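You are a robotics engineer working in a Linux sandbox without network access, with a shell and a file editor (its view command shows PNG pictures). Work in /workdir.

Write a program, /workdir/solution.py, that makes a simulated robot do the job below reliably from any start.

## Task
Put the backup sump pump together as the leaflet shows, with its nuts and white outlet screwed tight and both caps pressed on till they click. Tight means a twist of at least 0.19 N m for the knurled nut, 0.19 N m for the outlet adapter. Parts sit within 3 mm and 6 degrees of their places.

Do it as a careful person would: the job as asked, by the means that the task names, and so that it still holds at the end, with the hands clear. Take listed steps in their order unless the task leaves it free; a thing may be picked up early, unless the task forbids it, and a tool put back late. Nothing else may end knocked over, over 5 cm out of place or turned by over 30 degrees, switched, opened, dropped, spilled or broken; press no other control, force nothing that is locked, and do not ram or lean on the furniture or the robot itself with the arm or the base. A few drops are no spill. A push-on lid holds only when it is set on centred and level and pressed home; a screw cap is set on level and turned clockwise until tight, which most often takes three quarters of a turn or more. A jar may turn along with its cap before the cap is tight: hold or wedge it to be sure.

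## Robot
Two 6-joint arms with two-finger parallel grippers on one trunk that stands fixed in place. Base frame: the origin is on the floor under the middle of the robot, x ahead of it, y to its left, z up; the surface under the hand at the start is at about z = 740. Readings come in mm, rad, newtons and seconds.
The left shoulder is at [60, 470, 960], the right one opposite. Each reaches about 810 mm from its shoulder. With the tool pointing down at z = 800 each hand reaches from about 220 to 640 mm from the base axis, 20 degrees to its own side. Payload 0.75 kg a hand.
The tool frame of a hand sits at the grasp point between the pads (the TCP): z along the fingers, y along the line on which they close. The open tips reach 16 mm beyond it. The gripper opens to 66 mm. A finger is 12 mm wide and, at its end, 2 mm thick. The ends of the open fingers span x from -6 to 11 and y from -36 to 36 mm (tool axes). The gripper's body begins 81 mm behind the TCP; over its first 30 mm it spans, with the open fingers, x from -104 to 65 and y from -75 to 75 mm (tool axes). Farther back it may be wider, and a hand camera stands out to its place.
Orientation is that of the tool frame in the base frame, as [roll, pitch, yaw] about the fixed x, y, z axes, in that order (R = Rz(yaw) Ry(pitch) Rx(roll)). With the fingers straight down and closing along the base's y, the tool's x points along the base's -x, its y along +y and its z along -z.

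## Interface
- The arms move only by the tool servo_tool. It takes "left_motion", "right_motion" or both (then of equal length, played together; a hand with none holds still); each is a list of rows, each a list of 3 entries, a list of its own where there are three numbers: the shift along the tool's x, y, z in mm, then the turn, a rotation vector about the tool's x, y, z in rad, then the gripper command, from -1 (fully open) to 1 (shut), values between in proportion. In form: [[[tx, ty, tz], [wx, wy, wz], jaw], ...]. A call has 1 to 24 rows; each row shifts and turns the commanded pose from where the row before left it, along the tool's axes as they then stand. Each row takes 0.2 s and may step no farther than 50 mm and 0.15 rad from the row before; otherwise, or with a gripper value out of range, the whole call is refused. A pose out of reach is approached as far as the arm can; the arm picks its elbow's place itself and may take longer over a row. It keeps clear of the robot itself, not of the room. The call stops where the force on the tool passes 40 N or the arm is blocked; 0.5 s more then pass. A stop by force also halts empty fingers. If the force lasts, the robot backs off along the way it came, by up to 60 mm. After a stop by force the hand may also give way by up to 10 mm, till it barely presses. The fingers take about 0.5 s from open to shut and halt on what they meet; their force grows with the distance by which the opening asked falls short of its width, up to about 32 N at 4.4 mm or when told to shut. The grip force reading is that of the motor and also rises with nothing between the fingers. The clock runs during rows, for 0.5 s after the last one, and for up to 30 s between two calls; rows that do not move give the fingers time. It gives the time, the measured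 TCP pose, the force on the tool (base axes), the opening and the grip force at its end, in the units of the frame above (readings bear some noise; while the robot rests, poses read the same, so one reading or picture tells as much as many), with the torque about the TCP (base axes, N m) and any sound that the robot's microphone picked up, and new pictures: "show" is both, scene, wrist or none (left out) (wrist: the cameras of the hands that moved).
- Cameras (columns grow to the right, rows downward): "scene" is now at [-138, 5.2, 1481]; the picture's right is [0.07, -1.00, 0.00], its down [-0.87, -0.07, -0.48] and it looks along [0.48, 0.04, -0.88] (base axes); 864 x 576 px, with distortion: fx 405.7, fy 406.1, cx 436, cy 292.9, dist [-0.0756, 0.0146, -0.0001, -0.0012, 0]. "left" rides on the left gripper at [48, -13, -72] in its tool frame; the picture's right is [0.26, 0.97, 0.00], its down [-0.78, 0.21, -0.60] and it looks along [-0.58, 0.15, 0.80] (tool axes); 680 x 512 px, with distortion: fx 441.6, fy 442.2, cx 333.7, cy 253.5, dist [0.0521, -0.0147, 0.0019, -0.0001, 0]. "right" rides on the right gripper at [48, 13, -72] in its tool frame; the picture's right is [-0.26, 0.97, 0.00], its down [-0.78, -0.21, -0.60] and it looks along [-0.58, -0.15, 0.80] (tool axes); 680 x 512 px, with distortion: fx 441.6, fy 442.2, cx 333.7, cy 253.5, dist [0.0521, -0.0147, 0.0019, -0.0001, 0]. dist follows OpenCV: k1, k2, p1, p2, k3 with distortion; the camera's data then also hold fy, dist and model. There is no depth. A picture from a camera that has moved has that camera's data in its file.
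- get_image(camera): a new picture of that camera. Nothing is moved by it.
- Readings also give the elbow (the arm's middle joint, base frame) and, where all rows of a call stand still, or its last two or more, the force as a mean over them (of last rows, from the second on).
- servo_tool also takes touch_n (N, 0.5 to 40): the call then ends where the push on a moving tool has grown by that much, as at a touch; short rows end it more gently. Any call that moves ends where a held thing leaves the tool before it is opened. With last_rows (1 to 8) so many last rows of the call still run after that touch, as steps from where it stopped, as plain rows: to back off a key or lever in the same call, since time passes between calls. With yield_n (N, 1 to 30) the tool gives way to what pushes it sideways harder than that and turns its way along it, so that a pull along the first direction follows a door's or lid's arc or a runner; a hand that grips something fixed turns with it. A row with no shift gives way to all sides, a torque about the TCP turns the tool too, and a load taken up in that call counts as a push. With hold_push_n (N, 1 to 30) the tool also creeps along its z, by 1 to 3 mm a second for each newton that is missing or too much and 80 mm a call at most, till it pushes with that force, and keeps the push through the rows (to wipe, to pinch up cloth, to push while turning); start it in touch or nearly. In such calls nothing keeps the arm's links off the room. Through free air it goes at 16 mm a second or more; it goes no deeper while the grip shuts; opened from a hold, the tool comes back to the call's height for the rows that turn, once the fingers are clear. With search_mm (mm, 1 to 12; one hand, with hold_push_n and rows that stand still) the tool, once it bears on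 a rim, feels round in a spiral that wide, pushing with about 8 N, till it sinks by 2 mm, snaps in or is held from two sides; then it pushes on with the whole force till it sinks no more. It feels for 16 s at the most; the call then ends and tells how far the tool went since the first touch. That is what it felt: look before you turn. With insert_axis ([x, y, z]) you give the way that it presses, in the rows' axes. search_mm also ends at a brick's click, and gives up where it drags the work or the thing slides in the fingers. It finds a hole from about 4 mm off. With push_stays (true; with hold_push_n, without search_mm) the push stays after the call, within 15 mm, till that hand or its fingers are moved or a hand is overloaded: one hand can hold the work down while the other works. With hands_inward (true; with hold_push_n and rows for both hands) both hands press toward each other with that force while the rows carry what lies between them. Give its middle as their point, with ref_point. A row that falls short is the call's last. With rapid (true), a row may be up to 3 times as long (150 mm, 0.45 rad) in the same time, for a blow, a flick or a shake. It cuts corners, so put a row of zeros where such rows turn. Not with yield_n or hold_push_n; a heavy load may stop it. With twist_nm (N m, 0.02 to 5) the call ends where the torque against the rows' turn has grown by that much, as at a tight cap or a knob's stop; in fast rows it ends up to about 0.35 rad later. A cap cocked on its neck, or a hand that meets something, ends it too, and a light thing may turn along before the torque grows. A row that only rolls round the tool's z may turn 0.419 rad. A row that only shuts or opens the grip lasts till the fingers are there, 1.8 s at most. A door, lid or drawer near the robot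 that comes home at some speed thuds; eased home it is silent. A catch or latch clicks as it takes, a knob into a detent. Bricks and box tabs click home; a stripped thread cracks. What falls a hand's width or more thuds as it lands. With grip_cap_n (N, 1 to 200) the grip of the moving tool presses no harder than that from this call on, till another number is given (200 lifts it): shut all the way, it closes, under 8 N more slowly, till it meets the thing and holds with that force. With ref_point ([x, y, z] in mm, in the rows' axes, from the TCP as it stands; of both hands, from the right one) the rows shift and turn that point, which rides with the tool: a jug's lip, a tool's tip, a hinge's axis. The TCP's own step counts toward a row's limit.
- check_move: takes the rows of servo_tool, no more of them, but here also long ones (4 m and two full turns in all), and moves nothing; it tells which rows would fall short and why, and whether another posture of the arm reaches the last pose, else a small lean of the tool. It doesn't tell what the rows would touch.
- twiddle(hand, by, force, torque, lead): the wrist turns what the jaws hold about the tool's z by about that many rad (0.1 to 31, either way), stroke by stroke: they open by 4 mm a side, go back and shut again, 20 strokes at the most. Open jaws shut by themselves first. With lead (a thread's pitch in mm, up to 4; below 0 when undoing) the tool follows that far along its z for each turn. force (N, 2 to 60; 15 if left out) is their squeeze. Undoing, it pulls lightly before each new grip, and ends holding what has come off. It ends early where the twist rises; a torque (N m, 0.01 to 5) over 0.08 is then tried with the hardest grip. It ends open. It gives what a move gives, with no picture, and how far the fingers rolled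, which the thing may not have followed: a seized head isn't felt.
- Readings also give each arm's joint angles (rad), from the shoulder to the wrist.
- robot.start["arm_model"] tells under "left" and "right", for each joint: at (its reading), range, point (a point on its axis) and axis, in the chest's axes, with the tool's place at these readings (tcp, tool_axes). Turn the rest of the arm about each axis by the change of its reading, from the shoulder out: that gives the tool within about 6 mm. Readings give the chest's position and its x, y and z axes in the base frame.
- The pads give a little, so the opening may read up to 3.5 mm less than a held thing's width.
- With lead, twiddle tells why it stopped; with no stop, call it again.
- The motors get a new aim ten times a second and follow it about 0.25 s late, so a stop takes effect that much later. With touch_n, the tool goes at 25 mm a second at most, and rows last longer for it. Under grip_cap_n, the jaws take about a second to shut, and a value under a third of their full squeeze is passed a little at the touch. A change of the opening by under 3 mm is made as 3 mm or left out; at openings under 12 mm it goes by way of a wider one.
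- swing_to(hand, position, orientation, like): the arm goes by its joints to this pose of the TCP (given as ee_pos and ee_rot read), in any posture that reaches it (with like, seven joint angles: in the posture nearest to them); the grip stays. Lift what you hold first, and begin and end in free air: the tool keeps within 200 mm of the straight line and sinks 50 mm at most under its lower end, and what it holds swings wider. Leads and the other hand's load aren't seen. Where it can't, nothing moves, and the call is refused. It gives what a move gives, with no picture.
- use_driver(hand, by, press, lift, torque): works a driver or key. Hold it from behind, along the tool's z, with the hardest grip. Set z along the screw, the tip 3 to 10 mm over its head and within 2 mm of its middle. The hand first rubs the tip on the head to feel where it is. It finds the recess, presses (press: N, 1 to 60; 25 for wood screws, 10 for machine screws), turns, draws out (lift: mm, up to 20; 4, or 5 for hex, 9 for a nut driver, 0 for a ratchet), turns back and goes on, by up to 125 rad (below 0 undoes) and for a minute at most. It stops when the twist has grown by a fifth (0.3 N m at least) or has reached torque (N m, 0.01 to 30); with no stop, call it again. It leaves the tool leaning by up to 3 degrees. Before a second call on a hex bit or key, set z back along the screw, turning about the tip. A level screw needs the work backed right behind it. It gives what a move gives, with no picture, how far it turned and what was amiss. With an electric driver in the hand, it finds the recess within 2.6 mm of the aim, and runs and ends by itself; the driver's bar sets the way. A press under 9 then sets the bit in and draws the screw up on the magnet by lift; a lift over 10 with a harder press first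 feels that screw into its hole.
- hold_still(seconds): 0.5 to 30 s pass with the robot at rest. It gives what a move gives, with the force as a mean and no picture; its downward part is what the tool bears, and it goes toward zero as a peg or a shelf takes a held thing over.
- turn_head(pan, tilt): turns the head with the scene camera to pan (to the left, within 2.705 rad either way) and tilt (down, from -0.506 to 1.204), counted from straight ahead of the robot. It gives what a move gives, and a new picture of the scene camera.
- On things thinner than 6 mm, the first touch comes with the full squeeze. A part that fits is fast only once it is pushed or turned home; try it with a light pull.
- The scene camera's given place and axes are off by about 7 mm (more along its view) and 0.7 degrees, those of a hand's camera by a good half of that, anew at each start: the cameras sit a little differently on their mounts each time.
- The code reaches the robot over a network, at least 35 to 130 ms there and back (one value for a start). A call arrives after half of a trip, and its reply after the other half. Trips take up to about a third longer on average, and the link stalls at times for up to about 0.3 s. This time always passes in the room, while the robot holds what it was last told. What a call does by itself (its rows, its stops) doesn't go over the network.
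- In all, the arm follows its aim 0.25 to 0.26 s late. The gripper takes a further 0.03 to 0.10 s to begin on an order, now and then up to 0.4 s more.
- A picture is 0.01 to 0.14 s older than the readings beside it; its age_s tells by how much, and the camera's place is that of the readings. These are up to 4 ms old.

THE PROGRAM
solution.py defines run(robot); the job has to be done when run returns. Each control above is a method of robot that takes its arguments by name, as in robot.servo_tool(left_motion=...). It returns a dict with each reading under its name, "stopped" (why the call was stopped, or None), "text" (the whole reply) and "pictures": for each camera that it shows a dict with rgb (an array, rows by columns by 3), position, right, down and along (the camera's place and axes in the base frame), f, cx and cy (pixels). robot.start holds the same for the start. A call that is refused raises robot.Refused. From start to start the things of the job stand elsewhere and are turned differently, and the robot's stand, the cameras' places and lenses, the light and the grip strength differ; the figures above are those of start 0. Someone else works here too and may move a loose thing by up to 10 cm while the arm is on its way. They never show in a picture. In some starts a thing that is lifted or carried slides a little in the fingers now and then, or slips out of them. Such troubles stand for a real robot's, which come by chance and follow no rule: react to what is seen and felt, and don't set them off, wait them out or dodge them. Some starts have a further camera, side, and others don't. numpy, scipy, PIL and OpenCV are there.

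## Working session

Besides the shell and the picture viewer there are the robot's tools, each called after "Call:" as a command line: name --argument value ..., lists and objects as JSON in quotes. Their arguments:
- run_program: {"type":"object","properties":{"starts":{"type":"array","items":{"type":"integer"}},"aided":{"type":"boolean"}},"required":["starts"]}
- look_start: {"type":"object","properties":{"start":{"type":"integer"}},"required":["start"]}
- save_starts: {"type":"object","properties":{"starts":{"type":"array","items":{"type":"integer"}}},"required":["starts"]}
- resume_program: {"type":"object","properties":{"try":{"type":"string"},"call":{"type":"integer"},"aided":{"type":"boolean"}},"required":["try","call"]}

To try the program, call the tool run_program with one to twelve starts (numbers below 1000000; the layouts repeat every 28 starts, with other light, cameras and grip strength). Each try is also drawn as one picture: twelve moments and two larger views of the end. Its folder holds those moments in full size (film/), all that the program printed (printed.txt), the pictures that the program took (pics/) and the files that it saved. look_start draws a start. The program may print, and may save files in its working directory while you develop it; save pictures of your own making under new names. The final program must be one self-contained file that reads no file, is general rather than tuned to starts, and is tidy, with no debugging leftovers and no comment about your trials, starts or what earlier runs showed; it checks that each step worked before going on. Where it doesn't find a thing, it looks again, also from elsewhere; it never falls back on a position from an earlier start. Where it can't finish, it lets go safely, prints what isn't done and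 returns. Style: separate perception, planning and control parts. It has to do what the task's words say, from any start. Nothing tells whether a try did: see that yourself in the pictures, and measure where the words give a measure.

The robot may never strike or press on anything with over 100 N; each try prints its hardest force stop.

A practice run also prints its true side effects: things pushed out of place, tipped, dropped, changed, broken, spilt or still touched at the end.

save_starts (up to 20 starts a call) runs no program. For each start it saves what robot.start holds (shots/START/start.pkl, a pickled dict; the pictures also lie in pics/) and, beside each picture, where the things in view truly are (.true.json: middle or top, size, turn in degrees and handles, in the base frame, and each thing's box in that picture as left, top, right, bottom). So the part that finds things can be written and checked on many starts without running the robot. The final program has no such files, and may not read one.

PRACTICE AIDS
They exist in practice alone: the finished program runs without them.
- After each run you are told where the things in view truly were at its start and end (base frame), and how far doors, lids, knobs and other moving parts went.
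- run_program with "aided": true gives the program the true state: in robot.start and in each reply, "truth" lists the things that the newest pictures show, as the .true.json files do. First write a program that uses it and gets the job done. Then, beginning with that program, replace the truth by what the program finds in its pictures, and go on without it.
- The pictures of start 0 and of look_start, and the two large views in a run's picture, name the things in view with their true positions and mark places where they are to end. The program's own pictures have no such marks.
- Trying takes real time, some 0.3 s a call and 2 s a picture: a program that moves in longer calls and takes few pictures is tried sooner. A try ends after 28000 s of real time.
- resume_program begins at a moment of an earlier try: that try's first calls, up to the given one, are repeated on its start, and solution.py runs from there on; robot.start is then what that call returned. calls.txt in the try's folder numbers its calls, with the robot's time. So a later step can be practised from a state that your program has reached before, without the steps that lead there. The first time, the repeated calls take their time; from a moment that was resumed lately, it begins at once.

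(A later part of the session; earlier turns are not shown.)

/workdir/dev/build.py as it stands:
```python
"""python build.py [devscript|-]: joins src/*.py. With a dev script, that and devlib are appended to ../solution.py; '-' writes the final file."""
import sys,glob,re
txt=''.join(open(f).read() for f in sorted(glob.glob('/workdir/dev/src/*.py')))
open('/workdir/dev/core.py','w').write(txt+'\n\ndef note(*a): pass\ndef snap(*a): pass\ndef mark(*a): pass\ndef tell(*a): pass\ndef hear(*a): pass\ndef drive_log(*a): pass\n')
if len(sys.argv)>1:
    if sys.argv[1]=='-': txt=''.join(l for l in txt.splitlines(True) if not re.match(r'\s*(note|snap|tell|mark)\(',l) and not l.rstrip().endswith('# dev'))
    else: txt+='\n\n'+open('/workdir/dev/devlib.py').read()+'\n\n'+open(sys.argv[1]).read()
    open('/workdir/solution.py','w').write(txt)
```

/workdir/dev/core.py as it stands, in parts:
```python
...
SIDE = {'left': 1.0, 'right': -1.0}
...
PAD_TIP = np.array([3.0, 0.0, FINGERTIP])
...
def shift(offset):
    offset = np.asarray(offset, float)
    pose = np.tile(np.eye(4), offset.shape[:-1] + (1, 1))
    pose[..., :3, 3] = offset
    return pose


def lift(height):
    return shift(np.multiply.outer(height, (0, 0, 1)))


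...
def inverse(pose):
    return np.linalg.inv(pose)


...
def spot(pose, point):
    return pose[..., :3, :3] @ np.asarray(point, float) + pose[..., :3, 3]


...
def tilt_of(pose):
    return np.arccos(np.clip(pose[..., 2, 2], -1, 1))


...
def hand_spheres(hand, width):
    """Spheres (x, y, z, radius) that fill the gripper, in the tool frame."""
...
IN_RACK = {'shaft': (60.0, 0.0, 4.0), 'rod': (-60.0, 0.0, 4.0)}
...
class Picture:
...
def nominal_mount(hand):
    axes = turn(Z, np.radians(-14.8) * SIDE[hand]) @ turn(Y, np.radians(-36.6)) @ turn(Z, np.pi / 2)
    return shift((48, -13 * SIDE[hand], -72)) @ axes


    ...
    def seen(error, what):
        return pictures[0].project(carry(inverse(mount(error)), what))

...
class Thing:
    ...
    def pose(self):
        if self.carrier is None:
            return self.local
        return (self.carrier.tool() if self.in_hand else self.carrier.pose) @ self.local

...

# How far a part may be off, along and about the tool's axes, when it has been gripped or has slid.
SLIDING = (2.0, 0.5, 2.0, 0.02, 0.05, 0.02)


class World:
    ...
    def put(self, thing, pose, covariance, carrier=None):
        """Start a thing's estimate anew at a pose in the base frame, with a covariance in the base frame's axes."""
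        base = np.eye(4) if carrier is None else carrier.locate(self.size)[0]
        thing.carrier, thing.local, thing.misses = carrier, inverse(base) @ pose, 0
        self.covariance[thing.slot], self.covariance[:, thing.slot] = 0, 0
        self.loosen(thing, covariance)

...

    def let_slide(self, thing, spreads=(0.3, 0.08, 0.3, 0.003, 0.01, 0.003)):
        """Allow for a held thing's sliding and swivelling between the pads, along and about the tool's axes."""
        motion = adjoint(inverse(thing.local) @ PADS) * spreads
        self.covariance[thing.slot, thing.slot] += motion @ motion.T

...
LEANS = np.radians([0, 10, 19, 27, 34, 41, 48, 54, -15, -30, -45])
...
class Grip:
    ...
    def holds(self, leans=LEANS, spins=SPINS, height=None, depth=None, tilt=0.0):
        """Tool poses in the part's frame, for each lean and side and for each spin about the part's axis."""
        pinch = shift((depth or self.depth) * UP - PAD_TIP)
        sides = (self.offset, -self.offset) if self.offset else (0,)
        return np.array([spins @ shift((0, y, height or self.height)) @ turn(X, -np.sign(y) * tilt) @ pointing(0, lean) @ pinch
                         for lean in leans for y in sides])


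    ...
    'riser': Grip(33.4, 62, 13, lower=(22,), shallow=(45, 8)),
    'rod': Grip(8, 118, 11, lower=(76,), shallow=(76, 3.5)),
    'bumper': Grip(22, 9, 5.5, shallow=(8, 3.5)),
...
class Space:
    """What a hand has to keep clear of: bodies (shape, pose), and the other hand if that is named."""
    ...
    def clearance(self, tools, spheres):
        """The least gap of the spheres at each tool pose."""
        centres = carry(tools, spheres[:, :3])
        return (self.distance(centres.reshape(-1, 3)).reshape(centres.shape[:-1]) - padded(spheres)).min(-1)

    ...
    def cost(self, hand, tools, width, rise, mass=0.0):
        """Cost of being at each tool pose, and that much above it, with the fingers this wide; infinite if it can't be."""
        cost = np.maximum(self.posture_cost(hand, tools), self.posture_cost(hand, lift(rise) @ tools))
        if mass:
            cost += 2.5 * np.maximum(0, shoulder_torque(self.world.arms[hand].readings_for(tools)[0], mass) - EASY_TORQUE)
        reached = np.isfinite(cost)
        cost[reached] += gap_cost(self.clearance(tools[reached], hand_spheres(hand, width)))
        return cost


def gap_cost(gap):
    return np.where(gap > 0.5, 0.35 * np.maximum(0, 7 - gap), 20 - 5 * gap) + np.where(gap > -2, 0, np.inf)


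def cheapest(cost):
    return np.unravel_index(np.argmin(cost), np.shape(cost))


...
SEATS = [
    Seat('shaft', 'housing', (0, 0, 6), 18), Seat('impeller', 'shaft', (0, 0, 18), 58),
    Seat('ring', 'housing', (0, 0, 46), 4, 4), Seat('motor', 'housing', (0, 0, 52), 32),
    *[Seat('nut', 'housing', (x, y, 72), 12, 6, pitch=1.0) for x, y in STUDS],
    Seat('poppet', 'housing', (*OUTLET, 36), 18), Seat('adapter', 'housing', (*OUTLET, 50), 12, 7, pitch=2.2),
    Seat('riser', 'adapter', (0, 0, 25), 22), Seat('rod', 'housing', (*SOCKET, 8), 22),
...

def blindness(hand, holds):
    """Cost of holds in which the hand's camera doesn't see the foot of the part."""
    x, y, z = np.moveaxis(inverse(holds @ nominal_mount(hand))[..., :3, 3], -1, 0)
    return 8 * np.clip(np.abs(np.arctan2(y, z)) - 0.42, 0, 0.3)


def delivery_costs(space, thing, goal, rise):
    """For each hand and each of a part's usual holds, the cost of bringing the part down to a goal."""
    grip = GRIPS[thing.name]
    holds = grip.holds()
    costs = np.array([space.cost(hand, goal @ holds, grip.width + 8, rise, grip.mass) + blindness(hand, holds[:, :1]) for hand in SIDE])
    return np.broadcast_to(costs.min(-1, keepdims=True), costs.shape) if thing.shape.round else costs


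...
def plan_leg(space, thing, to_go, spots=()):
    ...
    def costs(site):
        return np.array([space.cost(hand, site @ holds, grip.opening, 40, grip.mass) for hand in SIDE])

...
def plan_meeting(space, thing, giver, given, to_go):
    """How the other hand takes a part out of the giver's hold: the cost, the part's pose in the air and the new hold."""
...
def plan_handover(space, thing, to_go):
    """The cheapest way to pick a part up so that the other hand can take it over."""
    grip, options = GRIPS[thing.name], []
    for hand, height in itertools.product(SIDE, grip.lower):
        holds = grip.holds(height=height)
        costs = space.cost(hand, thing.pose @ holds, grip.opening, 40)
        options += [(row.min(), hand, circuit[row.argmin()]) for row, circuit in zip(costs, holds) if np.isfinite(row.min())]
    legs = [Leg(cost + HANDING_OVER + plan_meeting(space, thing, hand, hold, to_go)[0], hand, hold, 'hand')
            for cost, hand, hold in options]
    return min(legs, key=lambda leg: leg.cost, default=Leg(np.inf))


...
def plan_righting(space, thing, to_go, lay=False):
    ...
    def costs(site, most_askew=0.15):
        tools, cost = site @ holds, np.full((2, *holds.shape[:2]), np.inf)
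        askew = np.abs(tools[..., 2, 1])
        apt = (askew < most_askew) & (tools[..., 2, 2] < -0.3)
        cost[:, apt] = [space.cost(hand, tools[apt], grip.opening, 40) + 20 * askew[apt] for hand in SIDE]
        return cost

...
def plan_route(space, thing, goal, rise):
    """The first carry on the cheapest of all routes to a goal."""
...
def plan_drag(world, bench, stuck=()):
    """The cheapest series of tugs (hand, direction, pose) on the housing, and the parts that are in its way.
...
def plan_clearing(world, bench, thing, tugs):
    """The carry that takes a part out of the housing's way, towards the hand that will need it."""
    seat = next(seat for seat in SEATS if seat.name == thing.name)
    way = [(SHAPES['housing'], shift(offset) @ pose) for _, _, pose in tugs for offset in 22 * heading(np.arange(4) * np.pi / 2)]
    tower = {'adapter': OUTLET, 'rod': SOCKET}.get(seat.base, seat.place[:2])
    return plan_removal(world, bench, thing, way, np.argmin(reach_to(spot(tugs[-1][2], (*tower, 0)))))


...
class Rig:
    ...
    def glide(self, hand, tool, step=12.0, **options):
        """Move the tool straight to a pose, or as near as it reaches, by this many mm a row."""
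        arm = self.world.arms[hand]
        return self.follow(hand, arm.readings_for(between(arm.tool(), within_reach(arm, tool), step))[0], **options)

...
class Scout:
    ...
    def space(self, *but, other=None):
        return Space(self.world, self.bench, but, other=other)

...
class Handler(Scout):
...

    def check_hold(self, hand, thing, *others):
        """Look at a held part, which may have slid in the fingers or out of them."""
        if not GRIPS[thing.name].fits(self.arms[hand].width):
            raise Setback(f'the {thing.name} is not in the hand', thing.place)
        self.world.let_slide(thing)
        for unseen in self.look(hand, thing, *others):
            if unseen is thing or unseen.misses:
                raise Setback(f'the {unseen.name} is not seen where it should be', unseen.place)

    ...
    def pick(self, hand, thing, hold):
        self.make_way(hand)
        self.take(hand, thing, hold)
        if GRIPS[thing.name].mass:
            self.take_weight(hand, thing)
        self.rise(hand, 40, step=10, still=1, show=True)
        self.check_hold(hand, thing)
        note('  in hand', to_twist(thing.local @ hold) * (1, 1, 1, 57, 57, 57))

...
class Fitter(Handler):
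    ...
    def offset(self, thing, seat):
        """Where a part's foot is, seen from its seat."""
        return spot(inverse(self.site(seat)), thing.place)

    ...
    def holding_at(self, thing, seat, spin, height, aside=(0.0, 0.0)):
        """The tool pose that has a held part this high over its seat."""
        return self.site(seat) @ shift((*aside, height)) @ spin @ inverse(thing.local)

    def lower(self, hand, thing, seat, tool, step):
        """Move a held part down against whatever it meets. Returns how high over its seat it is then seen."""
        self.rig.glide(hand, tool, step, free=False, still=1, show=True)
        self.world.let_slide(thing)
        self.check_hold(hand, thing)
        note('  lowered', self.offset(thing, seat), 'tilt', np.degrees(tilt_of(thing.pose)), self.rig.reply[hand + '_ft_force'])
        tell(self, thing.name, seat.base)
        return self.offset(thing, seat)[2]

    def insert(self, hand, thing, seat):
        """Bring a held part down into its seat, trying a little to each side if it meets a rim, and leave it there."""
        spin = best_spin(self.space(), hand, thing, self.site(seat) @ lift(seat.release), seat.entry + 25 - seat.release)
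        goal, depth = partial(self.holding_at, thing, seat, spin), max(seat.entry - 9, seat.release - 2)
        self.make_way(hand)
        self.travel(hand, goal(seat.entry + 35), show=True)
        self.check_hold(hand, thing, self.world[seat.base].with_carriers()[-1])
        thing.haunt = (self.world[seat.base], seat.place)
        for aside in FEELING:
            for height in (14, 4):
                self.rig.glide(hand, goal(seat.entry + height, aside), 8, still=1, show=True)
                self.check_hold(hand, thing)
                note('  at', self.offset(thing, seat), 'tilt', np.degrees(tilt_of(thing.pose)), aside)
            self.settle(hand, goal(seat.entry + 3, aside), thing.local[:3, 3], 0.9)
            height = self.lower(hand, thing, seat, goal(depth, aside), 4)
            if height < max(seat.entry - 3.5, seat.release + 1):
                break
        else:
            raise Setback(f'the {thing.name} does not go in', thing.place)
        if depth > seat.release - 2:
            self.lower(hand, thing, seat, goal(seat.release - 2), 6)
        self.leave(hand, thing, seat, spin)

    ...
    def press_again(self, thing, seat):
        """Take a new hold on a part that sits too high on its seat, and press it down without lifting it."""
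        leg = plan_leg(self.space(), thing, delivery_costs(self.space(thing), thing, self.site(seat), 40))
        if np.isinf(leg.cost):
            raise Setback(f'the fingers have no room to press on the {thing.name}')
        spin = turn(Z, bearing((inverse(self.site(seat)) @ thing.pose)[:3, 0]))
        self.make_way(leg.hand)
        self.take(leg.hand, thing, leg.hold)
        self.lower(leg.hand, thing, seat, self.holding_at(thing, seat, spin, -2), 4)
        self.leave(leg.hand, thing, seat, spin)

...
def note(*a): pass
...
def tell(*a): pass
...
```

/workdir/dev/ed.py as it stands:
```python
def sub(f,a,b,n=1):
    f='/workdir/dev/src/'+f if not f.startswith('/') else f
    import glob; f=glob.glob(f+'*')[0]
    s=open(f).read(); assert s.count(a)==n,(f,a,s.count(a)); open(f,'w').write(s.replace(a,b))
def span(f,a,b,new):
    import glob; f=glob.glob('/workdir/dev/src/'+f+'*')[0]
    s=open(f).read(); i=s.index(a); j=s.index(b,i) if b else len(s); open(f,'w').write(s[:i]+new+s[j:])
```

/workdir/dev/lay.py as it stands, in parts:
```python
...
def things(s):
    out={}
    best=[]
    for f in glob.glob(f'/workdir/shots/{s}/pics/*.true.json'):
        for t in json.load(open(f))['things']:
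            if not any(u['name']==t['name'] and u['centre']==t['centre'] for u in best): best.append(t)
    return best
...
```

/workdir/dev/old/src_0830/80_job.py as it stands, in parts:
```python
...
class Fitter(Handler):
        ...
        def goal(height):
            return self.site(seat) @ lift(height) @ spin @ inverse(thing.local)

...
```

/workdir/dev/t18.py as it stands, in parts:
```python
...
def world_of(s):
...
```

```bash
cd /workdir/dev; cat > e7.py <<'E'
from ed import *
span('50','def blindness(','def delivery_costs','''def blindness(hand, name, holds):
    """Cost of holds in which the hand's camera doesn't see the foot of the part: it is above the picture, or behind the fingers."""
    x, y, z = np.moveaxis(inverse(holds @ nominal_mount(hand))[..., :3, 3], -1, 0)
    elevation = np.arctan2(-y, z)
    return 8 * np.clip(np.abs(elevation) - 0.42, 0, 0.3) + (name in IN_RACK) * (2 * (elevation < 0.3) + 14 * (elevation < 0.17))


''')
sub('50','blindness(hand, holds[:, :1]) for hand in SIDE])','blindness(hand, thing.name, holds[:, :1])\n                      for hand in SIDE])')
sub('50',"lower=(76,), shallow=(76, 3.5)","lower=(52, 76), shallow=(76, 3.5)")
sub('40',"spreads=(0.3, 0.08, 0.3, 0.003, 0.01, 0.003)","spreads=CREEPING")
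sub('40','''# How far a part may be off, along and about the tool's axes, when it has been gripped or has slid.
SLIDING = (2.0, 0.5, 2.0, 0.02, 0.05, 0.02)
''','''# How far a part may be off, along and about the tool's axes: when it has been gripped or has slid, has met something, or neither.
SLIDING, YIELDING, CREEPING = np.array([(2.0, 0.5, 2.0, 0.02, 0.05, 0.02), (0.6, 0.02, 0.6, 0.0005, 0.04, 0.0005),
                                        (0.3, 0.04, 0.3, 0.0012, 0.01, 0.0012)])
''')
span('80','    def lower(self','    def insert(','''    def lower(self, hand, thing, seat, tool, step, entered=False):
        """Move a held part down against whatever it meets. Returns how high over its seat it is then seen.

        One that has entered its seat is not drawn out again just because it hardly shows there.
        """
        self.rig.glide(hand, tool, step, free=False, still=1, show=True)
        self.world.let_slide(thing, YIELDING)
        self.check_hold(hand, thing, hidden=entered)
        note('  lowered', self.offset(thing, seat), 'tilt', np.degrees(tilt_of(thing.pose)), self.rig.reply[hand + '_ft_force'])
        tell(self, thing.name, seat.base)
        return self.offset(thing, seat)[2]

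''')
sub('80','self.lower(hand, thing, seat, goal(seat.release - 2), 6)','self.lower(hand, thing, seat, goal(seat.release - 2), 6, entered=True)')
sub('80','self.holding_at(thing, seat, spin, -2), 4)','self.holding_at(thing, seat, spin, -2), 4, entered=True)')
sub('80','''                self.check_hold(hand, thing)
                note('  pressed',''','''                self.check_hold(hand, thing, hidden=True)
                note('  pressed',''')
sub('70','''    def check_hold(self, hand, thing, *others):
        """Look at a held part, which may have slid in the fingers or out of them."""''','''    def check_hold(self, hand, thing, *others, hidden=False):
        """Look at a held part, which may have slid in the fingers or out of them. One that may be hidden need only be felt."""''')
sub('70','''            if unseen is thing or unseen.misses:''','''            if not hidden and (unseen is thing or unseen.misses):''')
E
python e7.py; python build.py; cat > t45.py <<'E'
from t18 import *
for s in [int(a) for a in sys.argv[1:]] or range(28):
    w,b=world_of(s);H=w['housing']
    for k in range(20):
        tugs,blockers=plan_drag(w,b)
        if not tugs: break
        if blockers:
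            leg=plan_clearing(w,b,blockers[0],tugs)
            if np.isinf(leg.cost): break
            w.put(blockers[0],leg.site,np.eye(6));continue
        w.put(H,tugs[0][2],np.eye(6))
    out=str(s)
    for seat,th in zip(SEATS,w.things[2:]):
        site=w[seat.base].pose@shift(seat.place)
        if seat.name in IN_RACK:
            t0=time.time();sp=Space(w,b);goal,rise=site@lift(seat.release),seat.entry+25-seat.release;leg=plan_route(sp,th,goal,rise);lean=lambda h:np.degrees(np.arcsin(h[:3,0]@(0,0,-1)))
            out+='  %s %s %s %.1f'%(seat.name,leg.hand,leg.to,leg.cost)
            if leg.hand:
                out+=' lean %.0f h%.0f'%(lean(leg.hold),spot(leg.hold,PAD_TIP)[2])
                if leg.to=='hand':
                    c,p,h=plan_meeting(sp,th,leg.hand,leg.hold,delivery_costs(sp,th,goal,rise));out+=' > %.1f lean %.0f tilt %.0f'%(c,lean(h),np.degrees(tilt_of(p)))
            out+=' (%.0fs)'%(time.time()-t0)
        w.put(th,site,np.eye(6),w[seat.base])
    print(out,flush=True)
E
export OMP_NUM_THREADS=1; (python t45.py $(seq 0 13) > /tmp/a.txt &  python t45.py $(seq 14 27) > /tmp/b.txt; wait); cat /tmp/a.txt /tmp/b.txt | grep -v made
```

```text
0  shaft right goal 1.2 lean 19 h61 (0s)  rod right goal 0.0 lean 0 h107 (0s)
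1  shaft right goal 2.6 lean 27 h62 (0s)  rod right hand 12.6 lean -45 h44 > 4.1 lean 19 tilt 11 (1s)
2  shaft right goal 5.5 lean 48 h63 (0s)  rod right hand 12.7 lean -45 h44 > 4.1 lean 19 tilt 11 (1s)
3  shaft right goal 2.1 lean 27 h62 (0s)  rod right hand 12.5 lean -45 h44 > 4.1 lean 19 tilt 11 (1s)
4  shaft right hand 15.1 lean -45 h23 > 4.4 lean 19 tilt 11 (1s)  rod right hand 12.6 lean -45 h44 > 4.1 lean 19 tilt 11 (1s)
5  shaft right goal 8.5 lean 54 h64 (0s)  rod right hand 12.7 lean -45 h44 > 4.2 lean 19 tilt 11 (1s)
6  shaft right goal 4.3 lean 41 h63 (0s)  rod right goal 2.8 lean 19 h108 (0s)
7  shaft right goal 4.8 lean 41 h63 (0s)  rod right hand 12.7 lean -45 h44 > 4.1 lean 19 tilt 11 (1s)
8  shaft right goal 8.4 lean 54 h64 (0s)  rod right hand 12.7 lean -45 h44 > 4.1 lean 19 tilt 11 (1s)
9  shaft right goal 10.0 lean 54 h64 (0s)  rod right goal 3.2 lean 27 h108 (0s)
10  shaft right goal 3.5 lean 34 h62 (0s)  rod right hand 12.8 lean -45 h44 > 4.2 lean 19 tilt 11 (1s)
11  shaft right hand 16.9 lean -45 h23 > 4.4 lean 19 tilt 11 (1s)  rod right hand 12.5 lean -45 h44 > 4.0 lean 19 tilt 11 (1s)
12  shaft right goal 6.5 lean 48 h63 (0s)  rod right goal 3.4 lean 27 h108 (0s)
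13  shaft right goal 1.1 lean 10 h61 (0s)  rod right goal 4.3 lean 34 h109 (0s)
14  shaft right goal 2.3 lean 27 h62 (0s)  rod right hand 12.5 lean -45 h44 > 4.1 lean 19 tilt 11 (1s)
15  shaft right goal 4.7 lean 41 h63 (0s)  rod right hand 12.7 lean -45 h44 > 4.1 lean 19 tilt 11 (1s)
16  shaft right goal 1.2 lean 19 h61 (0s)  rod right goal 5.0 lean 41 h110 (0s)
17  shaft right goal 3.0 lean 34 h62 (0s)  rod right hand 12.6 lean -45 h44 > 4.1 lean 19 tilt 11 (1s)
18  shaft right goal 8.4 lean 54 h64 (0s)  rod right hand 12.6 lean -45 h44 > 4.1 lean 19 tilt 11 (1s)
19  shaft right goal 4.3 lean 41 h63 (0s)  rod right hand 12.6 lean -45 h44 > 4.1 lean 19 tilt 11 (1s)
20  shaft right goal 9.9 lean 54 h64 (0s)  rod right hand 12.6 lean -45 h44 > 4.1 lean 19 tilt 11 (1s)
21  shaft right goal 5.0 lean 41 h63 (0s)  rod right hand 12.6 lean -45 h44 > 4.1 lean 19 tilt 11 (1s)
22  shaft right hand 21.6 lean 54 h24 > 6.5 lean 34 tilt 0 (0s)  rod right hand 12.8 lean -45 h44 > 4.1 lean 19 tilt 11 (1s)
23  shaft right hand 15.5 lean -45 h23 > 4.4 lean 19 tilt 11 (1s)  rod right hand 12.6 lean -45 h44 > 4.1 lean 19 tilt 11 (1s)
24  shaft right goal 3.6 lean 34 h62 (0s)  rod right goal 2.7 lean 19 h108 (0s)
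25  shaft right goal 3.2 lean 34 h62 (0s)  rod right hand 12.4 lean -45 h44 > 4.1 lean 19 tilt 11 (1s)
26  shaft right goal 3.0 lean 34 h62 (0s)  rod right hand 12.6 lean -45 h44 > 4.0 lean 19 tilt 11 (1s)
27  shaft left goal 6.2 lean 48 h63 (0s)  rod right hand 12.7 lean -45 h44 > 4.1 lean 19 tilt 11 (1s)
```

```bash
cd /workdir/dev; cat > e7.py <<'E'
from ed import *
sub('50','''        holds = grip.holds(height=height)
''','''        holds = grip.holds(np.r_[LEANS, np.radians([64, 75])], height=height)
''')
sub('50','(2 * (elevation < 0.3) + 14 * (elevation < 0.17))','(2 * ((elevation < 0.3) | (elevation > 0.55)) + 14 * (elevation < 0.17))')
E
python e7.py; python build.py; export OMP_NUM_THREADS=1; (python t45.py $(seq 0 13) > /tmp/a.txt &  python t45.py $(seq 14 27) > /tmp/b.txt; wait); cat /tmp/a.txt /tmp/b.txt | grep -v made
```

```text
0  shaft right goal 1.2 lean 19 h61 (0s)  rod right goal 0.0 lean 0 h107 (0s)
1  shaft right goal 2.6 lean 27 h62 (0s)  rod right hand 12.1 lean 75 h73 > 2.0 lean 0 tilt 41 (2s)
2  shaft right goal 7.5 lean 48 h63 (0s)  rod right hand 12.1 lean 75 h73 > 2.0 lean 0 tilt 41 (2s)
3  shaft right goal 2.1 lean 27 h62 (0s)  rod right hand 11.9 lean 75 h73 > 2.0 lean 0 tilt 41 (2s)
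4  shaft right hand 15.1 lean -45 h23 > 4.4 lean 19 tilt 11 (1s)  rod right hand 12.1 lean 75 h73 > 2.0 lean 0 tilt 41 (2s)
5  shaft right goal 10.5 lean 54 h64 (0s)  rod right hand 12.1 lean 75 h73 > 2.0 lean 0 tilt 41 (2s)
6  shaft right goal 6.3 lean 41 h63 (0s)  rod right goal 4.8 lean 19 h108 (0s)
7  shaft right goal 6.8 lean 41 h63 (0s)  rod right hand 12.3 lean 75 h73 > 2.0 lean 0 tilt 41 (1s)
8  shaft right goal 10.4 lean 54 h64 (0s)  rod right hand 12.1 lean 75 h73 > 2.0 lean 0 tilt 41 (2s)
9  shaft right goal 12.0 lean 54 h64 (1s)  rod right goal 5.2 lean 27 h108 (0s)
10  shaft right goal 5.5 lean 34 h62 (0s)  rod right hand 12.3 lean 75 h73 > 2.0 lean 0 tilt 41 (1s)
11  shaft right hand 15.7 lean 64 h25 > 3.0 lean 10 tilt 30 (1s)  rod right hand 12.1 lean 75 h73 > 2.0 lean 0 tilt 41 (2s)
12  shaft right goal 8.5 lean 48 h63 (0s)  rod right goal 5.4 lean 27 h108 (0s)
13  shaft right goal 1.1 lean 10 h61 (0s)  rod right goal 6.3 lean 34 h109 (0s)
14  shaft right goal 2.3 lean 27 h62 (0s)  rod right hand 11.9 lean 75 h73 > 2.0 lean 0 tilt 41 (2s)
15  shaft right goal 6.7 lean 41 h63 (0s)  rod right hand 12.3 lean 75 h73 > 2.0 lean 0 tilt 41 (1s)
16  shaft right goal 1.2 lean 19 h61 (0s)  rod right goal 7.0 lean 41 h110 (0s)
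17  shaft right goal 3.4 lean 27 h62 (0s)  rod right hand 12.3 lean 75 h73 > 2.0 lean 0 tilt 41 (1s)
18  shaft right goal 10.4 lean 54 h64 (0s)  rod right hand 12.1 lean 75 h73 > 2.0 lean 0 tilt 41 (2s)
19  shaft right goal 6.3 lean 41 h63 (0s)  rod right hand 12.1 lean 75 h73 > 2.0 lean 0 tilt 41 (2s)
20  shaft right goal 11.9 lean 54 h64 (0s)  rod right hand 12.5 lean 75 h73 > 2.0 lean 0 tilt 41 (1s)
21  shaft right goal 7.0 lean 41 h63 (0s)  rod right hand 12.5 lean 75 h73 > 2.0 lean 0 tilt 41 (1s)
22  shaft right hand 23.6 lean 54 h24 > 8.5 lean 34 tilt 0 (0s)  rod right hand 12.6 lean 75 h73 > 2.0 lean 0 tilt 41 (1s)
23  shaft right hand 15.3 lean 64 h25 > 3.0 lean 10 tilt 30 (1s)  rod right hand 12.1 lean 75 h73 > 2.0 lean 0 tilt 41 (2s)
24  shaft right goal 5.6 lean 34 h62 (0s)  rod right goal 4.7 lean 19 h108 (0s)
25  shaft right goal 5.2 lean 34 h62 (0s)  rod right hand 11.9 lean 75 h73 > 2.0 lean 0 tilt 41 (2s)
26  shaft right goal 3.2 lean 27 h62 (0s)  rod right hand 12.2 lean 75 h73 > 2.0 lean 0 tilt 41 (2s)
27  shaft left goal 8.2 lean 48 h63 (0s)  rod right hand 12.2 lean 75 h73 > 2.0 lean 0 tilt 41 (2s)
```

```bash
cd /workdir/dev; cat > e7.py <<'E'
from ed import *
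sub('50','''        cost[reached] += gap_cost(self.clearance(tools[reached], hand_spheres(hand, width)))
        return cost
''','''        cost[reached] += gap_cost(self.clearance(tools[reached], hand_spheres(hand, width)))
        return cost

    def taking_cost(self, hand, tools, grip):
        """Cost of coming to each tool pose along the fingers' line, and of lifting a part from there."""
        cost = self.cost(hand, tools, grip.opening, 40, grip.mass)
        leaning = np.isfinite(cost) & (tools[..., 2, 2] > -0.85)
        for back in (40, 80):
            cost[leaning] += gap_cost(self.clearance(tools[leaning] @ lift(-back), hand_spheres(hand, grip.opening))) / 2
        return cost
''')
sub('50','space.cost(hand, site @ holds, grip.opening, 40, grip.mass)','space.taking_cost(hand, site @ holds, grip)')
sub('50','costs = space.cost(hand, thing.pose @ holds, grip.opening, 40)','costs = space.taking_cost(hand, thing.pose @ holds, grip)')
sub('50','space.cost(hand, tools[apt], grip.opening, 40)','space.taking_cost(hand, tools[apt], grip)')
E
python e7.py; python build.py; export OMP_NUM_THREADS=1; (python t18.py all $(seq 0 13) > /tmp/a.txt &  python t18.py all $(seq 14 27) > /tmp/b.txt; wait); cat /tmp/a.txt /tmp/b.txt | grep -v made | sed 's/ nut:/ /g; s/rin:[^ ]*//' | awk '/^[0-9]/{printf "%s", $1; next}{print}' | cut -c1-330
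```

```text
0     sha:r18=1 imp:l0=0  mot:l27=7 r10=1(l115/0) r40=3(l120/0) l0=0(l105/0) pop:r40=6 ada:r40=3(l140/0) ris:r44=3 rod:r0=0 bum:r27=4 flo:r0=0 cap:l10=1 sto:r0=0 1s
1     sha:r27=3 imp:l0=0  mot:l44=6 l0=0(l120/0) r0>l0=0(l100/0) r10=1(l120/0) pop:r0=2 ada:r0=1(r140/0) ris:r10=1 rod:r75H12 bum:l14=4 flo:l0=0 cap:l40=5 sto:l29=3 3s
2     sha:r48=7 imp:l0=0  mot:l10=2 l29=3(l120/0) l0=0(l100/0) l18=1(l120/0) pop:l18=3 ada:r18=2(l140/0) ris:r18=3 rod:r75H12 bum:l14=4 flo:r0>l0=0 cap:l0=1 sto:r0>l0=0 3s
3     sha:r27=2 imp:l0=0  mot:l29=4 l0=1(l120/0) r0>l0=0(l100/0) l0=0(l120/0) pop:r10=2 ada:r0=0(r140/0) ris:r0=0 rod:r63H13 bum:r0>l27=3 flo:r18>l0=0 cap:l0=1 sto:l14=1 4s
4     sha:r44H15 imp:l0=0  mot:l18=3 l40=3(l120/0) l27=2(l100/0) l34=3(l120/0) pop:r40=5 ada:l10=1(l140/0) ris:r44=3 rod:r63H13 bum:r0>l27=3 flo:r0>l0=0 cap:l0=1 sto:l27=2 4s
5     sha:r54=11 imp:l0=0  mot:l18=3 l34=3(l120/0) l0=0(l100/0) l0=0(l120/0) pop:r29=4 ada:r34=2(l140/0) ris:l18=1 rod:r75H12 bum:r0>l27=3 flo:r0>l0=0 cap:l27=3 sto:l34=3 3s
6     sha:r40=6 imp:l0=0  mot:l27=7 l27=2(l100/0) l10=1(l120/0) l0=0(l120/0) pop:{rod inf}{right bench 23}{lean55 q[ 0.67  0.97  1.07 -1.11  1.01  1.78] at [ 436. -154.]}r34>l0=2 ada:r0>l0=0(l140/0) ris:r0>l0=0 rod:r85H13 bum:l27=3 flo:r27=2 cap:l0=1 sto:l18=1 10s
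7     sha:r40=7 imp:l0=0  mot:l14=14 l0=0(l120/0) l10=0(l100/0) r27=2(l120/0) pop:r18=3 ada:r18=2(l140/0) ris:r18=1 rod:r75H12 bum:r27>l14=4 flo:r0>l0=0 cap:l0=1 sto:l34=3 3s
8     sha:r54=10 imp:l0=0  mot:l10=3 l0=0(l120/0) l34=3(l100/0) r34=3(l120/0) pop:l10=2 ada:r27=2(l140/0) ris:r27=2 rod:r63H13 bum:l40=8 flo:r0>l0=0 cap:l0=1 sto:l10=1 3s
9     sha:r54=12 imp:l0=0  mot:l0=5 l0=0(l100/0) l0=0(l120/0) l27=2(l120/0) pop:r0>l0=2 ada:l0=0(l140/0) ris:r0>l0=0 rod:r27=5 bum:r27=3 flo:r27=2 cap:l0=1 sto:l18=1 2s
10     sha:r34=5 imp:l0=0  mot:l29=7 l0=0(l120/0) l14=1(l100/0) l10=0(l120/0) pop:r10=2 ada:r10=1(l140/0) ris:l18=1 rod:r44H13 bum:l14=4 flo:r0>l10=1 cap:l44=9 sto:r18>l0=0 4s
11     sha:r63H17 imp:l0=0  mot:l0=8 l10=1(l120/0) l0=0(l100/0) l0=0(l120/0) pop:r27=4 ada:r40=5(l140/0) ris:l27=2 rod:r75H12 bum:r27>l27=3 flo:r0>l0=0 cap:l0=1 sto:r0>l0=0 4s
12     sha:r48=9 imp:l0=0  mot:l27=9 r40=3(l100/0) r40=5(l80/10) l0=0(l120/0) pop:r0>l0=2 ada:r0>l0=0(l140/0) ris:r0>l0=0 rod:r27=5 bum:r27=3 flo:l27=1 cap:l34=4 sto:l18=2 2s
13     sha:r10=1 imp:l0=0  mot:l27=7 l27=2(l120/0) l0=0(l100/0) r18=1(r100/0) pop:r18=3 ada:r0=0(r140/0) ris:r10=1 rod:r34=6 bum:r44=6 flo:r34=2 cap:l0=1 sto:r34=3 1s
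14     sha:r27=2 imp:l0=0  mot:l44=8 l10=0(l120/0) r44=4(l100/0) r10=1(l120/0) pop:r40=5 ada:r0=1(r140/0) ris:r34=3 rod:r75H12 bum:l14=4 flo:r10>l0=0 cap:l0=1 sto:r0>l0=0 4s
15     sha:r40=7 imp:l0=0  mot:l44=10 l0=0(l120/0) l0=0(l100/0) l0=0(l120/0) pop:r18=3 ada:r18=2(l140/10) ris:r18=1 rod:r75H12 bum:l27=3 flo:r18>l0=0 cap:l0=1 sto:r0>l0=0 3s
16     sha:r18=1 imp:l0=0  mot:l27=11 r18=2(l80/10) l0=0(l100/0) l0=0(l120/0) pop:r0=2 ada:r14=1(r140/0) ris:r0=0 rod:r40=7 bum:r40>l34=4 flo:r29>l27=4 cap:l44=9 sto:l0=0 2s
17     sha:r27=3 imp:l0=0  mot:l27=7 l10=0(l120/0) r0>l0=0(l100/0) l0=0(l120/0) pop:r10=2 ada:r10=1(r140/0) ris:r10=1 rod:r75H12 bum:r40>l27=3 flo:r10>l18=1 cap:l0=1 sto:r0>l0=0 4s
18     sha:r54=10 imp:l18=1  mot:l18=3 l18=1(l120/0) l0=1(l100/0) r34=2(l120/0) pop:l10=2 ada:r27=2(l140/0) ris:r29=2 rod:r75H12 bum:l14=4 flo:r40>l0=0 cap:l0=1 sto:l0=0 3s
19     sha:r40=6 imp:l0=0  mot:l14=13 l0=1(l120/0) l34=3(l100/0) l0=0(l120/0) pop:r10=3 ada:r40=4(l140/0) ris:r18=1 rod:r44H13 bum:r0>l27=3 flo:r0>l0=0 cap:l0=1 sto:l0=0 3s
20     sha:r54=12 imp:l0=0  mot:l27=7 l10=1(l120/0) l27=2(l100/0) l0=0(l120/0) pop:{rod 24}{right bench 20}{lean65 q[ 0.65  1.08  0.96 -1.23  1.27  1.96] at [ 344. -382.]}r34=4 ada:r27=2(l140/10) ris:r29=2 rod:r85H11 bum:r0>l27=3 flo:r10>l0=0 cap:l34=4 sto:l0=0 7s
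21     sha:r40=7 imp:l0=0  mot:l27=8 l10=0(l120/0) r18>l0=0(l100/0) l0=0(l120/0) pop:r18=3 ada:r27=2(l100/10) ris:r29=2 rod:r75H12 bum:l40=5 flo:r0>l0=0 cap:l10=2 sto:r0>l0=0 4s
22     sha:r54H24 imp:l0=0  mot:l44=12 l0=0(l120/0) l0=0(l100/0) l0=0(l120/0) pop:{rod inf}{right bench 21}{lean45 q[ 0.54  1.    0.9  -0.79  0.8   1.24] at [ 496. -112.]}r48=9 ada:r27=2(l140/0) ris:r44=3 rod:r85H11 bum:r18>l27=3 flo:r10>l27=2 cap:l34=4 sto:l18=2 8s
23     sha:r63H16 imp:l0=0  mot:l18=3 l0=0(l120/0) l0=0(l100/0) r40=3(l120/0) pop:l10=2 ada:r29=3(l140/0) ris:l18=1 rod:r75H12 bum:l44=4 flo:r10>l0=0 cap:l0=1 sto:r27>l0=0 4s
24     sha:r34=6 imp:l27=2  mot:l29=5 r40>l0=0(l100/0) l10=1(l120/0) r44=3(l120/0) pop:l40=6 ada:r0>l0=0(l140/0) ris:r0>l10=0 rod:r18=5 bum:r27=3 flo:r27=2 cap:l0=1 sto:r27=2 2s
25     sha:r34=5 imp:l0=0  mot:l44=8 l10=1(l75/0) r44=5(l100/0) l0=1(l120/0) pop:r10=3 ada:r10=1(r140/10) ris:r14=1 rod:r75H12 bum:r34>l27=3 flo:r40>l0=0 cap:l0=1 sto:r0>l0=0 4s
26     sha:r27=3 imp:l0=0  mot:l34=16 l10=1(l75/10) l0=0(l100/0) l0=0(l120/0) pop:r27=21 ada:r10=1(r140/0) ris:r10=0 rod:r75H12 bum:r34>l27=3 flo:r0>l18=1 cap:l0=1 sto:r0>l0=0 4s
27     sha:l48=8 imp:l0=0  mot:l27=4 l10=1(l120/0) l0=0(l100/0) l10=1(l120/0) pop:l10=2 ada:l0=1(l140/0) ris:r29=3 rod:r75H12 bum:r10>l27=3 flo:r0>l0=0 cap:l18=2 sto:r0>l0=0 3s
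```

```bash
cd /workdir/dev; for s in 7 10 6; do echo "## $s"; W=170 ./lg 046_start$s | grep -E "=====|rests|pressed|TRUE (impeller|seal|pump motor|knurled|outlet)" | awk '/=====/{if(last)print last; last=""; print $0; next} /TRUE/{last=$0; if(/motor/)m=$0; next} {print}' | cut -c1-130 | sed -n 3,40p | head -$([ $s = 7 ] && echo 40 || echo 12); done
```

```text
## 7
 253.0    TRUE impeller shaft in housing [0.  0.2 6. ] foot [746.0, 822.0] tilt 0 yaw -15.0
 254.4 [real 241] ===== impeller
 299.4   rests [0.  0.1 0.4] tilt 0.93
 299.4    TRUE impeller in housing [-1.   0.2 25. ] foot [764.0, 817.0] tilt 1 yaw 38.0
 300.6 [real 291] ===== ring
 326.2   rests [ 0.2 -0.4 -0.6] tilt 0.35
 326.2    TRUE seal ring in housing [-1.  -0.8 46. ] foot [786.0, 792.0] tilt 0 yaw -164.0
 327.6 [real 324] ===== motor
 377.0   rests [-0.  -0.6 -0.4] tilt 0.18
 377.0    TRUE pump motor in housing [-0.7 -1.  52. ] foot [792.0, 865.0] tilt 0 yaw -88.0
 378.4 [real 386] ===== nut
 414.5   rests [0. 0. 6.] tilt 0.16
 522.0    TRUE knurled nut in housing [ 0.2 64.2 72. ] foot [812.0, 829.0] tilt 0 yaw -174.0
 524.5 [real 615] ===== nut
 562.1   rests [0. 0. 6.] tilt 0.16
 674.6    TRUE knurled nut in housing [-55.2 -31.9  73. ] foot [813.0, 830.0] tilt 0 yaw -93.0
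 677.1 [real 848] ===== nut
 718.0   rests [-0. -0.  6.] tilt 0.15
 833.4    TRUE knurled nut in housing [ 55.9 -31.8  73. ] foot [813.0, 830.0] tilt 0 yaw 23.0
 836.0 [real 1069] ===== tighten nut 6
 862.5    TRUE knurled nut in housing [ 55.9 -31.8  72. ] foot [812.0, 829.0] tilt 0 yaw -55.0
 865.1 [real 1134] ===== tighten nut 5
 897.0    TRUE knurled nut in housing [ 55.9 -31.8  72. ] foot [812.0, 829.0] tilt 0 yaw -56.0
 899.5 [real 1203] ===== tighten nut 4
 913.5    TRUE knurled nut in housing [ 55.9 -31.8  72. ] foot [812.0, 829.0] tilt 0 yaw -56.0
 916.1 [real 1224] ===== tighten nut 6
 951.3    TRUE knurled nut in housing [ 55.9 -31.8  72. ] foot [812.0, 829.0] tilt 0 yaw -121.0
 953.8 [real 1301] ===== tighten nut 5
 975.8    TRUE knurled nut in housing [ 55.9 -31.8  72. ] foot [812.0, 829.0] tilt 0 yaw -119.0
 978.2 [real 1356] ===== tighten nut 4
 991.2    TRUE knurled nut in housing [ 55.9 -31.8  72. ] foot [812.0, 829.0] tilt 0 yaw -119.0
 993.7 [real 1375] ===== poppet
1033.3   rests [0.1 0.3 0.4] tilt 0.07
1034.8 [real 1418] ===== adapter
1070.4   rests [-0.  0.  7.] tilt 0.16
1137.9    TRUE outlet adapter in housing [118.1   0.1  50. ] foot [790.0, 837.0] tilt 0 yaw 15.0
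1140.5 [real 1579] ===== tighten adapter 8
1148.6    TRUE outlet adapter in housing [118.1   0.1  50. ] foot [790.0, 837.0] tilt 0 yaw 11.0
## 10
 441.0 [real 449] ===== shaft
 471.3   rests [-0.1  0.   0.3] tilt 0.06
 471.3    TRUE impeller shaft in housing [-0.3 -0.5  6. ] foot [746.0, 822.0] tilt 0 yaw -53.0
 472.7 [real 486] ===== impeller
 520.3   rests [-0.2  0.   0.2] tilt 0.44
 520.3    TRUE impeller in housing [-0.3 -0.5 25. ] foot [765.0, 817.0] tilt 0 yaw -175.0
 521.6 [real 539] ===== ring
 549.4   rests [-0.8  0.1  0.3] tilt 0.09
 549.4    TRUE seal ring in housing [-1.3 -0.2 46. ] foot [786.0, 792.0] tilt 0 yaw -94.0
 550.8 [real 574] ===== motor
 629.2   rests [ 0.1 -0.4 -0.3] tilt 0.28
 629.2    TRUE pump motor in housing [-0.2 -1.5 52. ] foot [792.0, 865.0] tilt 0 yaw -77.0
## 6
 232.1    TRUE impeller shaft in housing [ 0. -1.  6.] foot [746.0, 822.0] tilt 0 yaw -8.0
 233.4 [real 243] ===== impeller
 280.8    TRUE impeller in housing [-2. -2. 33.] foot [770.0, 827.0] tilt 3 yaw 107.0
 312.1 [real 337] ===== impeller
 341.1   pressed 12 [-0.6  0.1 -0.1]
 343.7   rests [-0.4 -0.1 -0.4] tilt 0.38
 343.7    TRUE impeller in housing [ 0. -1. 24.] foot [764.0, 817.0] tilt 0 yaw 91.0
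 345.1 [real 387] ===== ring
 375.1   rests [-0.1  0.   1.3] tilt 0.81
 375.1    TRUE seal ring in housing [-1. -1. 46.] foot [786.0, 792.0] tilt 0 yaw -78.0
 376.4 [real 425] ===== motor
 414.8   rests [-0.3 -0.5 -0.3] tilt 0.24
```

```bash
cd /workdir/dev; for s in 6 10 22 20 5 7; do W=200 ./lg 046_start$s | awk '/===== tighten/{if(n)printf "%s(%d) ",t,n; n=0; on=1; next} /=====/{if(on&&n)printf "%s(%d) ",t,n; on=0;n=0} on&&/ stroke /{n++; for(i=1;i<=NF;i++) if($i=="twist") t=$(i+1); else if($i=="lag") t=t"/"$(i+1)} END{print ""}'; done; for s in 6 22; do W=170 ./lg 046_start$s | awk '/===== impeller/{on=1} /===== ring/{on=0} on' | grep -v -E "anchor|CHECK|TRUE pump|settle|shaft in h" | cut -c1-130 | sed -n 8,22p; done
```

```text
0.32/0.41(3) 0.37/0.41(4) 0.4/0.40(12) 0.32/0.38(3) 0.32/0.37(4) 0.37/0.36(2) 0.41/0.47(1) 
0.32/0.44(3) 0.33/0.48(11) 0.34/0.43(4) 0.32/0.47(4) 0.36/0.46(1) 0.37/0.50(4) 0.32/0.37(1) 
0.38/0.48(4) 0.32/0.36(2) 0.43/0.49(4) 0.4/0.41(1) 0.36/0.41(3) 0.48/0.50(4) 0.33/0.34(1) 
0.39/0.46(1) 0.29/0.40(1) 0.29/0.36(4) 0.37/0.40(1) 0.31/0.40(1) 0.31/0.42(4) 0.32/0.36(1) 
0.3/0.42(1) 0.31/0.44(6) 0.32/0.41(3) 0.37/0.47(1) 0.4/0.54(3) 0.34/0.48(3) 0.41/0.55(1) 
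0.28/0.31(14) 0.26/0.35(17) 0.36/0.50(3) 0.27/0.36(15) 0.3/0.33(10) 0.3/0.38(2) 0.41/0.49(1) 
 263.0   in hand [-1.   0.1 -1.1  0.  -0.3  0. ]
 272.6     pic 50 left seen nut poppet rack impeller housing | miss
 274.3     pic 51 left seen rack housing impeller nut | miss
 274.3   at [ 0.5 -1.7 70.6] tilt 0.8 [0. 0.]
 276.0     pic 52 left seen rack housing impeller nut | miss
 276.0   at [ 0.1 -0.3 63. ] tilt 0.41 [0. 0.]
 277.8     pic 53 left seen rack housing impeller nut | miss
 277.8   lowered [-1.8  1.4 52.8] tilt 0.27 [1.9, -1.5, 8.3]
 277.8    TRUE impeller in housing [-3. -2. 77.] foot [817.0, 870.0] tilt 1 yaw 109.0
 280.8     pic 54 left seen housing impeller | miss
 280.8   lowered [-2.4  1.   7.9] tilt 1.02 [-3.1, 2.6, 10.9]
 280.8    TRUE impeller in housing [-2. -2. 33.] foot [770.0, 827.0] tilt 3 yaw 107.0
 282.2   press 4.0 F [2.4, -3.7, 6.2] tip [436.  132.1 799.6] w 22.8 clicks 0
 283.4   press 8.0 F [-2.6, 1.2, 8.9] tip [435.6 132.1 798.7] w 22.8 clicks 0
 284.6   press 12.0 F [1.9, -2.2, 10.0] tip [434.7 132.7 795.2] w 22.8 clicks 0
 406.4   in hand [ 0.9  0.  -0.2  0.2  0.  -0.1]
 413.5     pic 86 left seen housing impeller motor ring | miss
 415.1     pic 87 left seen housing impeller motor | miss
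 415.1   at [ 1.  -0.7 72.3] tilt 0.24 [0. 0.]
 416.6     pic 88 left seen housing impeller motor | miss
 416.6   at [ 0.7 -0.6 62.3] tilt 0.31 [0. 0.]
 419.9     pic 89 left seen housing impeller motor | miss
 419.9   lowered [-0.4 -1.6 54.1] tilt 0.5 [0.8, -1.4, 7.0]
 419.9    TRUE impeller in housing [ 0.1  1.2 79. ] foot [818.0, 871.0] tilt 1 yaw -64.0
 422.9     pic 90 left seen housing impeller | miss shaft1
 422.9   lowered [-0.5 -1.3  3.4] tilt 0.53 [0.8, -0.8, 6.6]
 422.9    TRUE impeller in housing [ 0.1  1.2 28. ] foot [767.0, 820.0] tilt 1 yaw -64.0
 424.3   press 4.0 F [0.0, 1.4, 6.5] tip [450.3 196.4 797.3] w 23.2 clicks 0
 425.5   press 8.0 F [1.4, -0.8, 8.3] tip [449.3 197.  794.3] w 23.2 clicks 0
 426.6   press 12.0 F [2.9, -2.0, 12.2] tip [448.8 197.8 794. ] w 23.2 clicks 0
```

```bash
cd /workdir/dev; W=170 ./lg 046_start10 | awk '$1+0>345 && $1+0<442' | grep -v -E "anchor|CHECK|TRUE pump|settle" | cut -c1-130 | head -40;  W=170 ./lg 046_start10 | awk '$1+0>550 && $1+0<630' | grep -v -E "anchor|CHECK|TRUE pump h|settle|pic" | cut -c1-130 | head -40
```

```text
 345.6 [real 353] ===== shaft
 345.6 leg shaft right goal 1.98 goal [0.  1.4] lean 27.0
 351.6     pic 70 right seen rack shaft | miss
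 353.3     pic 71 right seen rack shaft | miss
 355.0     pic 72 right seen rack shaft | miss
 357.7   shut shaft 6.7 32.7
 359.5     pic 73 right seen rack shaft | miss
 359.5   in hand [ 0.1 -0.1 -0.4 -0.3 -0.4 -0.1]
 364.8     pic 74 right seen bumper motor ring shaft | miss housing1
 364.8 SETBACK the housing is not seen where it should be
 367.1 search [] left 78.82 [ 360.9  202.9 1054.7]
 385.0     pic 75 left seen nut motor ring riser float adapter stop nut | miss
 385.0 search [] left 27.83 [379.4 311.8 904.2]
 393.9     pic 76 left seen ring riser poppet rack rod float adapter stop nut bumper nut housing | miss
 393.9 [real 403] ===== shaft
 413.3     pic 77 right seen bumper ring shaft | miss housing1
 413.3 SETBACK the housing is not seen where it should be
 415.6 search [] left 80.8 [501.5 313.6 945.6]
 435.3     pic 78 left seen nut motor ring riser nut bumper nut | miss
 435.3 search [] left 26.36 [ 360.9  202.9 1054.7]
 441.0     pic 79 left seen nut motor ring riser float adapter stop nut | miss housing1
 441.0 [real 449] ===== shaft
 550.8 [real 574] ===== motor
 550.8 leg motor left goal 9.35 goal [ 1.6 10.2] lean 45.0
 565.3   shut motor 55.1 32.7
 565.3   slide [-9.6  2.7  0. ] torque 12.946844873461407 left [-9.6  2.7  0. ]
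 567.9   in hand [-0.1  0.2 -0.2  0.2 -0.1 -0.2]
 589.0   REGAINED motor
 591.0   at [10.8 -3.7 53.8] tilt 3.45 [0. 0.]
 592.7   at [10.6 -3.1 44. ] tilt 3.27 [0. 0.]
 598.2   lowered [ 6.9 -0.6 31.9] tilt 0.34 [-3.3, 1.8, 0.9]
 598.2    TRUE pump motor in housing [ 6.4 -1.  84. ] foot [824.0, 897.0] tilt 0 yaw -75.0
 600.5   at [ 8.3 -2.4 53.5] tilt 2.09 [0. 0.]
 602.6   at [ 6.4 -1.7 41.7] tilt 1.98 [0. 0.]
 607.0   lowered [ 7.6 -2.5 32. ] tilt 1.77 [0.9, 1.1, 5.8]
 607.0    TRUE pump motor in housing [ 6. -2. 84.] foot [824.0, 897.0] tilt 0 yaw -76.0
 609.3   at [ 6.6 -2.1 50.4] tilt 1.3 [2. 0.]
 611.4   at [ 6.9 -0.9 40.2] tilt 1.13 [2. 0.]
 615.5   lowered [ 5.6  0.1 31.8] tilt 0.33 [-4.3, 3.0, 5.2]
 615.5    TRUE pump motor in housing [ 5.3 -0.7 84. ] foot [824.0, 897.0] tilt 0 yaw -76.0
 617.8   at [ 2.4 -0.4 51.3] tilt 1.22 [-2.  0.]
 619.7   at [ 1.  -0.6 38.8] tilt 1.07 [-2.  0.]
 624.3   lowered [ 0.4 -0.4 24.2] tilt 1.51 [1.0, 0.2, -1.3]
 624.3    TRUE pump motor in housing [-0.8 -0.3 76.5] foot [814.0, 892.0] tilt 2 yaw -76.0
 626.4   lowered [-0.  -0.3 -0.4] tilt 0.28 [-5.6, 5.0, -0.5]
 626.4    TRUE pump motor in housing [-0.  -0.5 52. ] foot [792.0, 866.0] tilt 0 yaw -77.0
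 629.2   rests [ 0.1 -0.4 -0.3] tilt 0.28
 629.2    TRUE pump motor in housing [-0.2 -1.5 52. ] foot [792.0, 865.0] tilt 0 yaw -77.0
```

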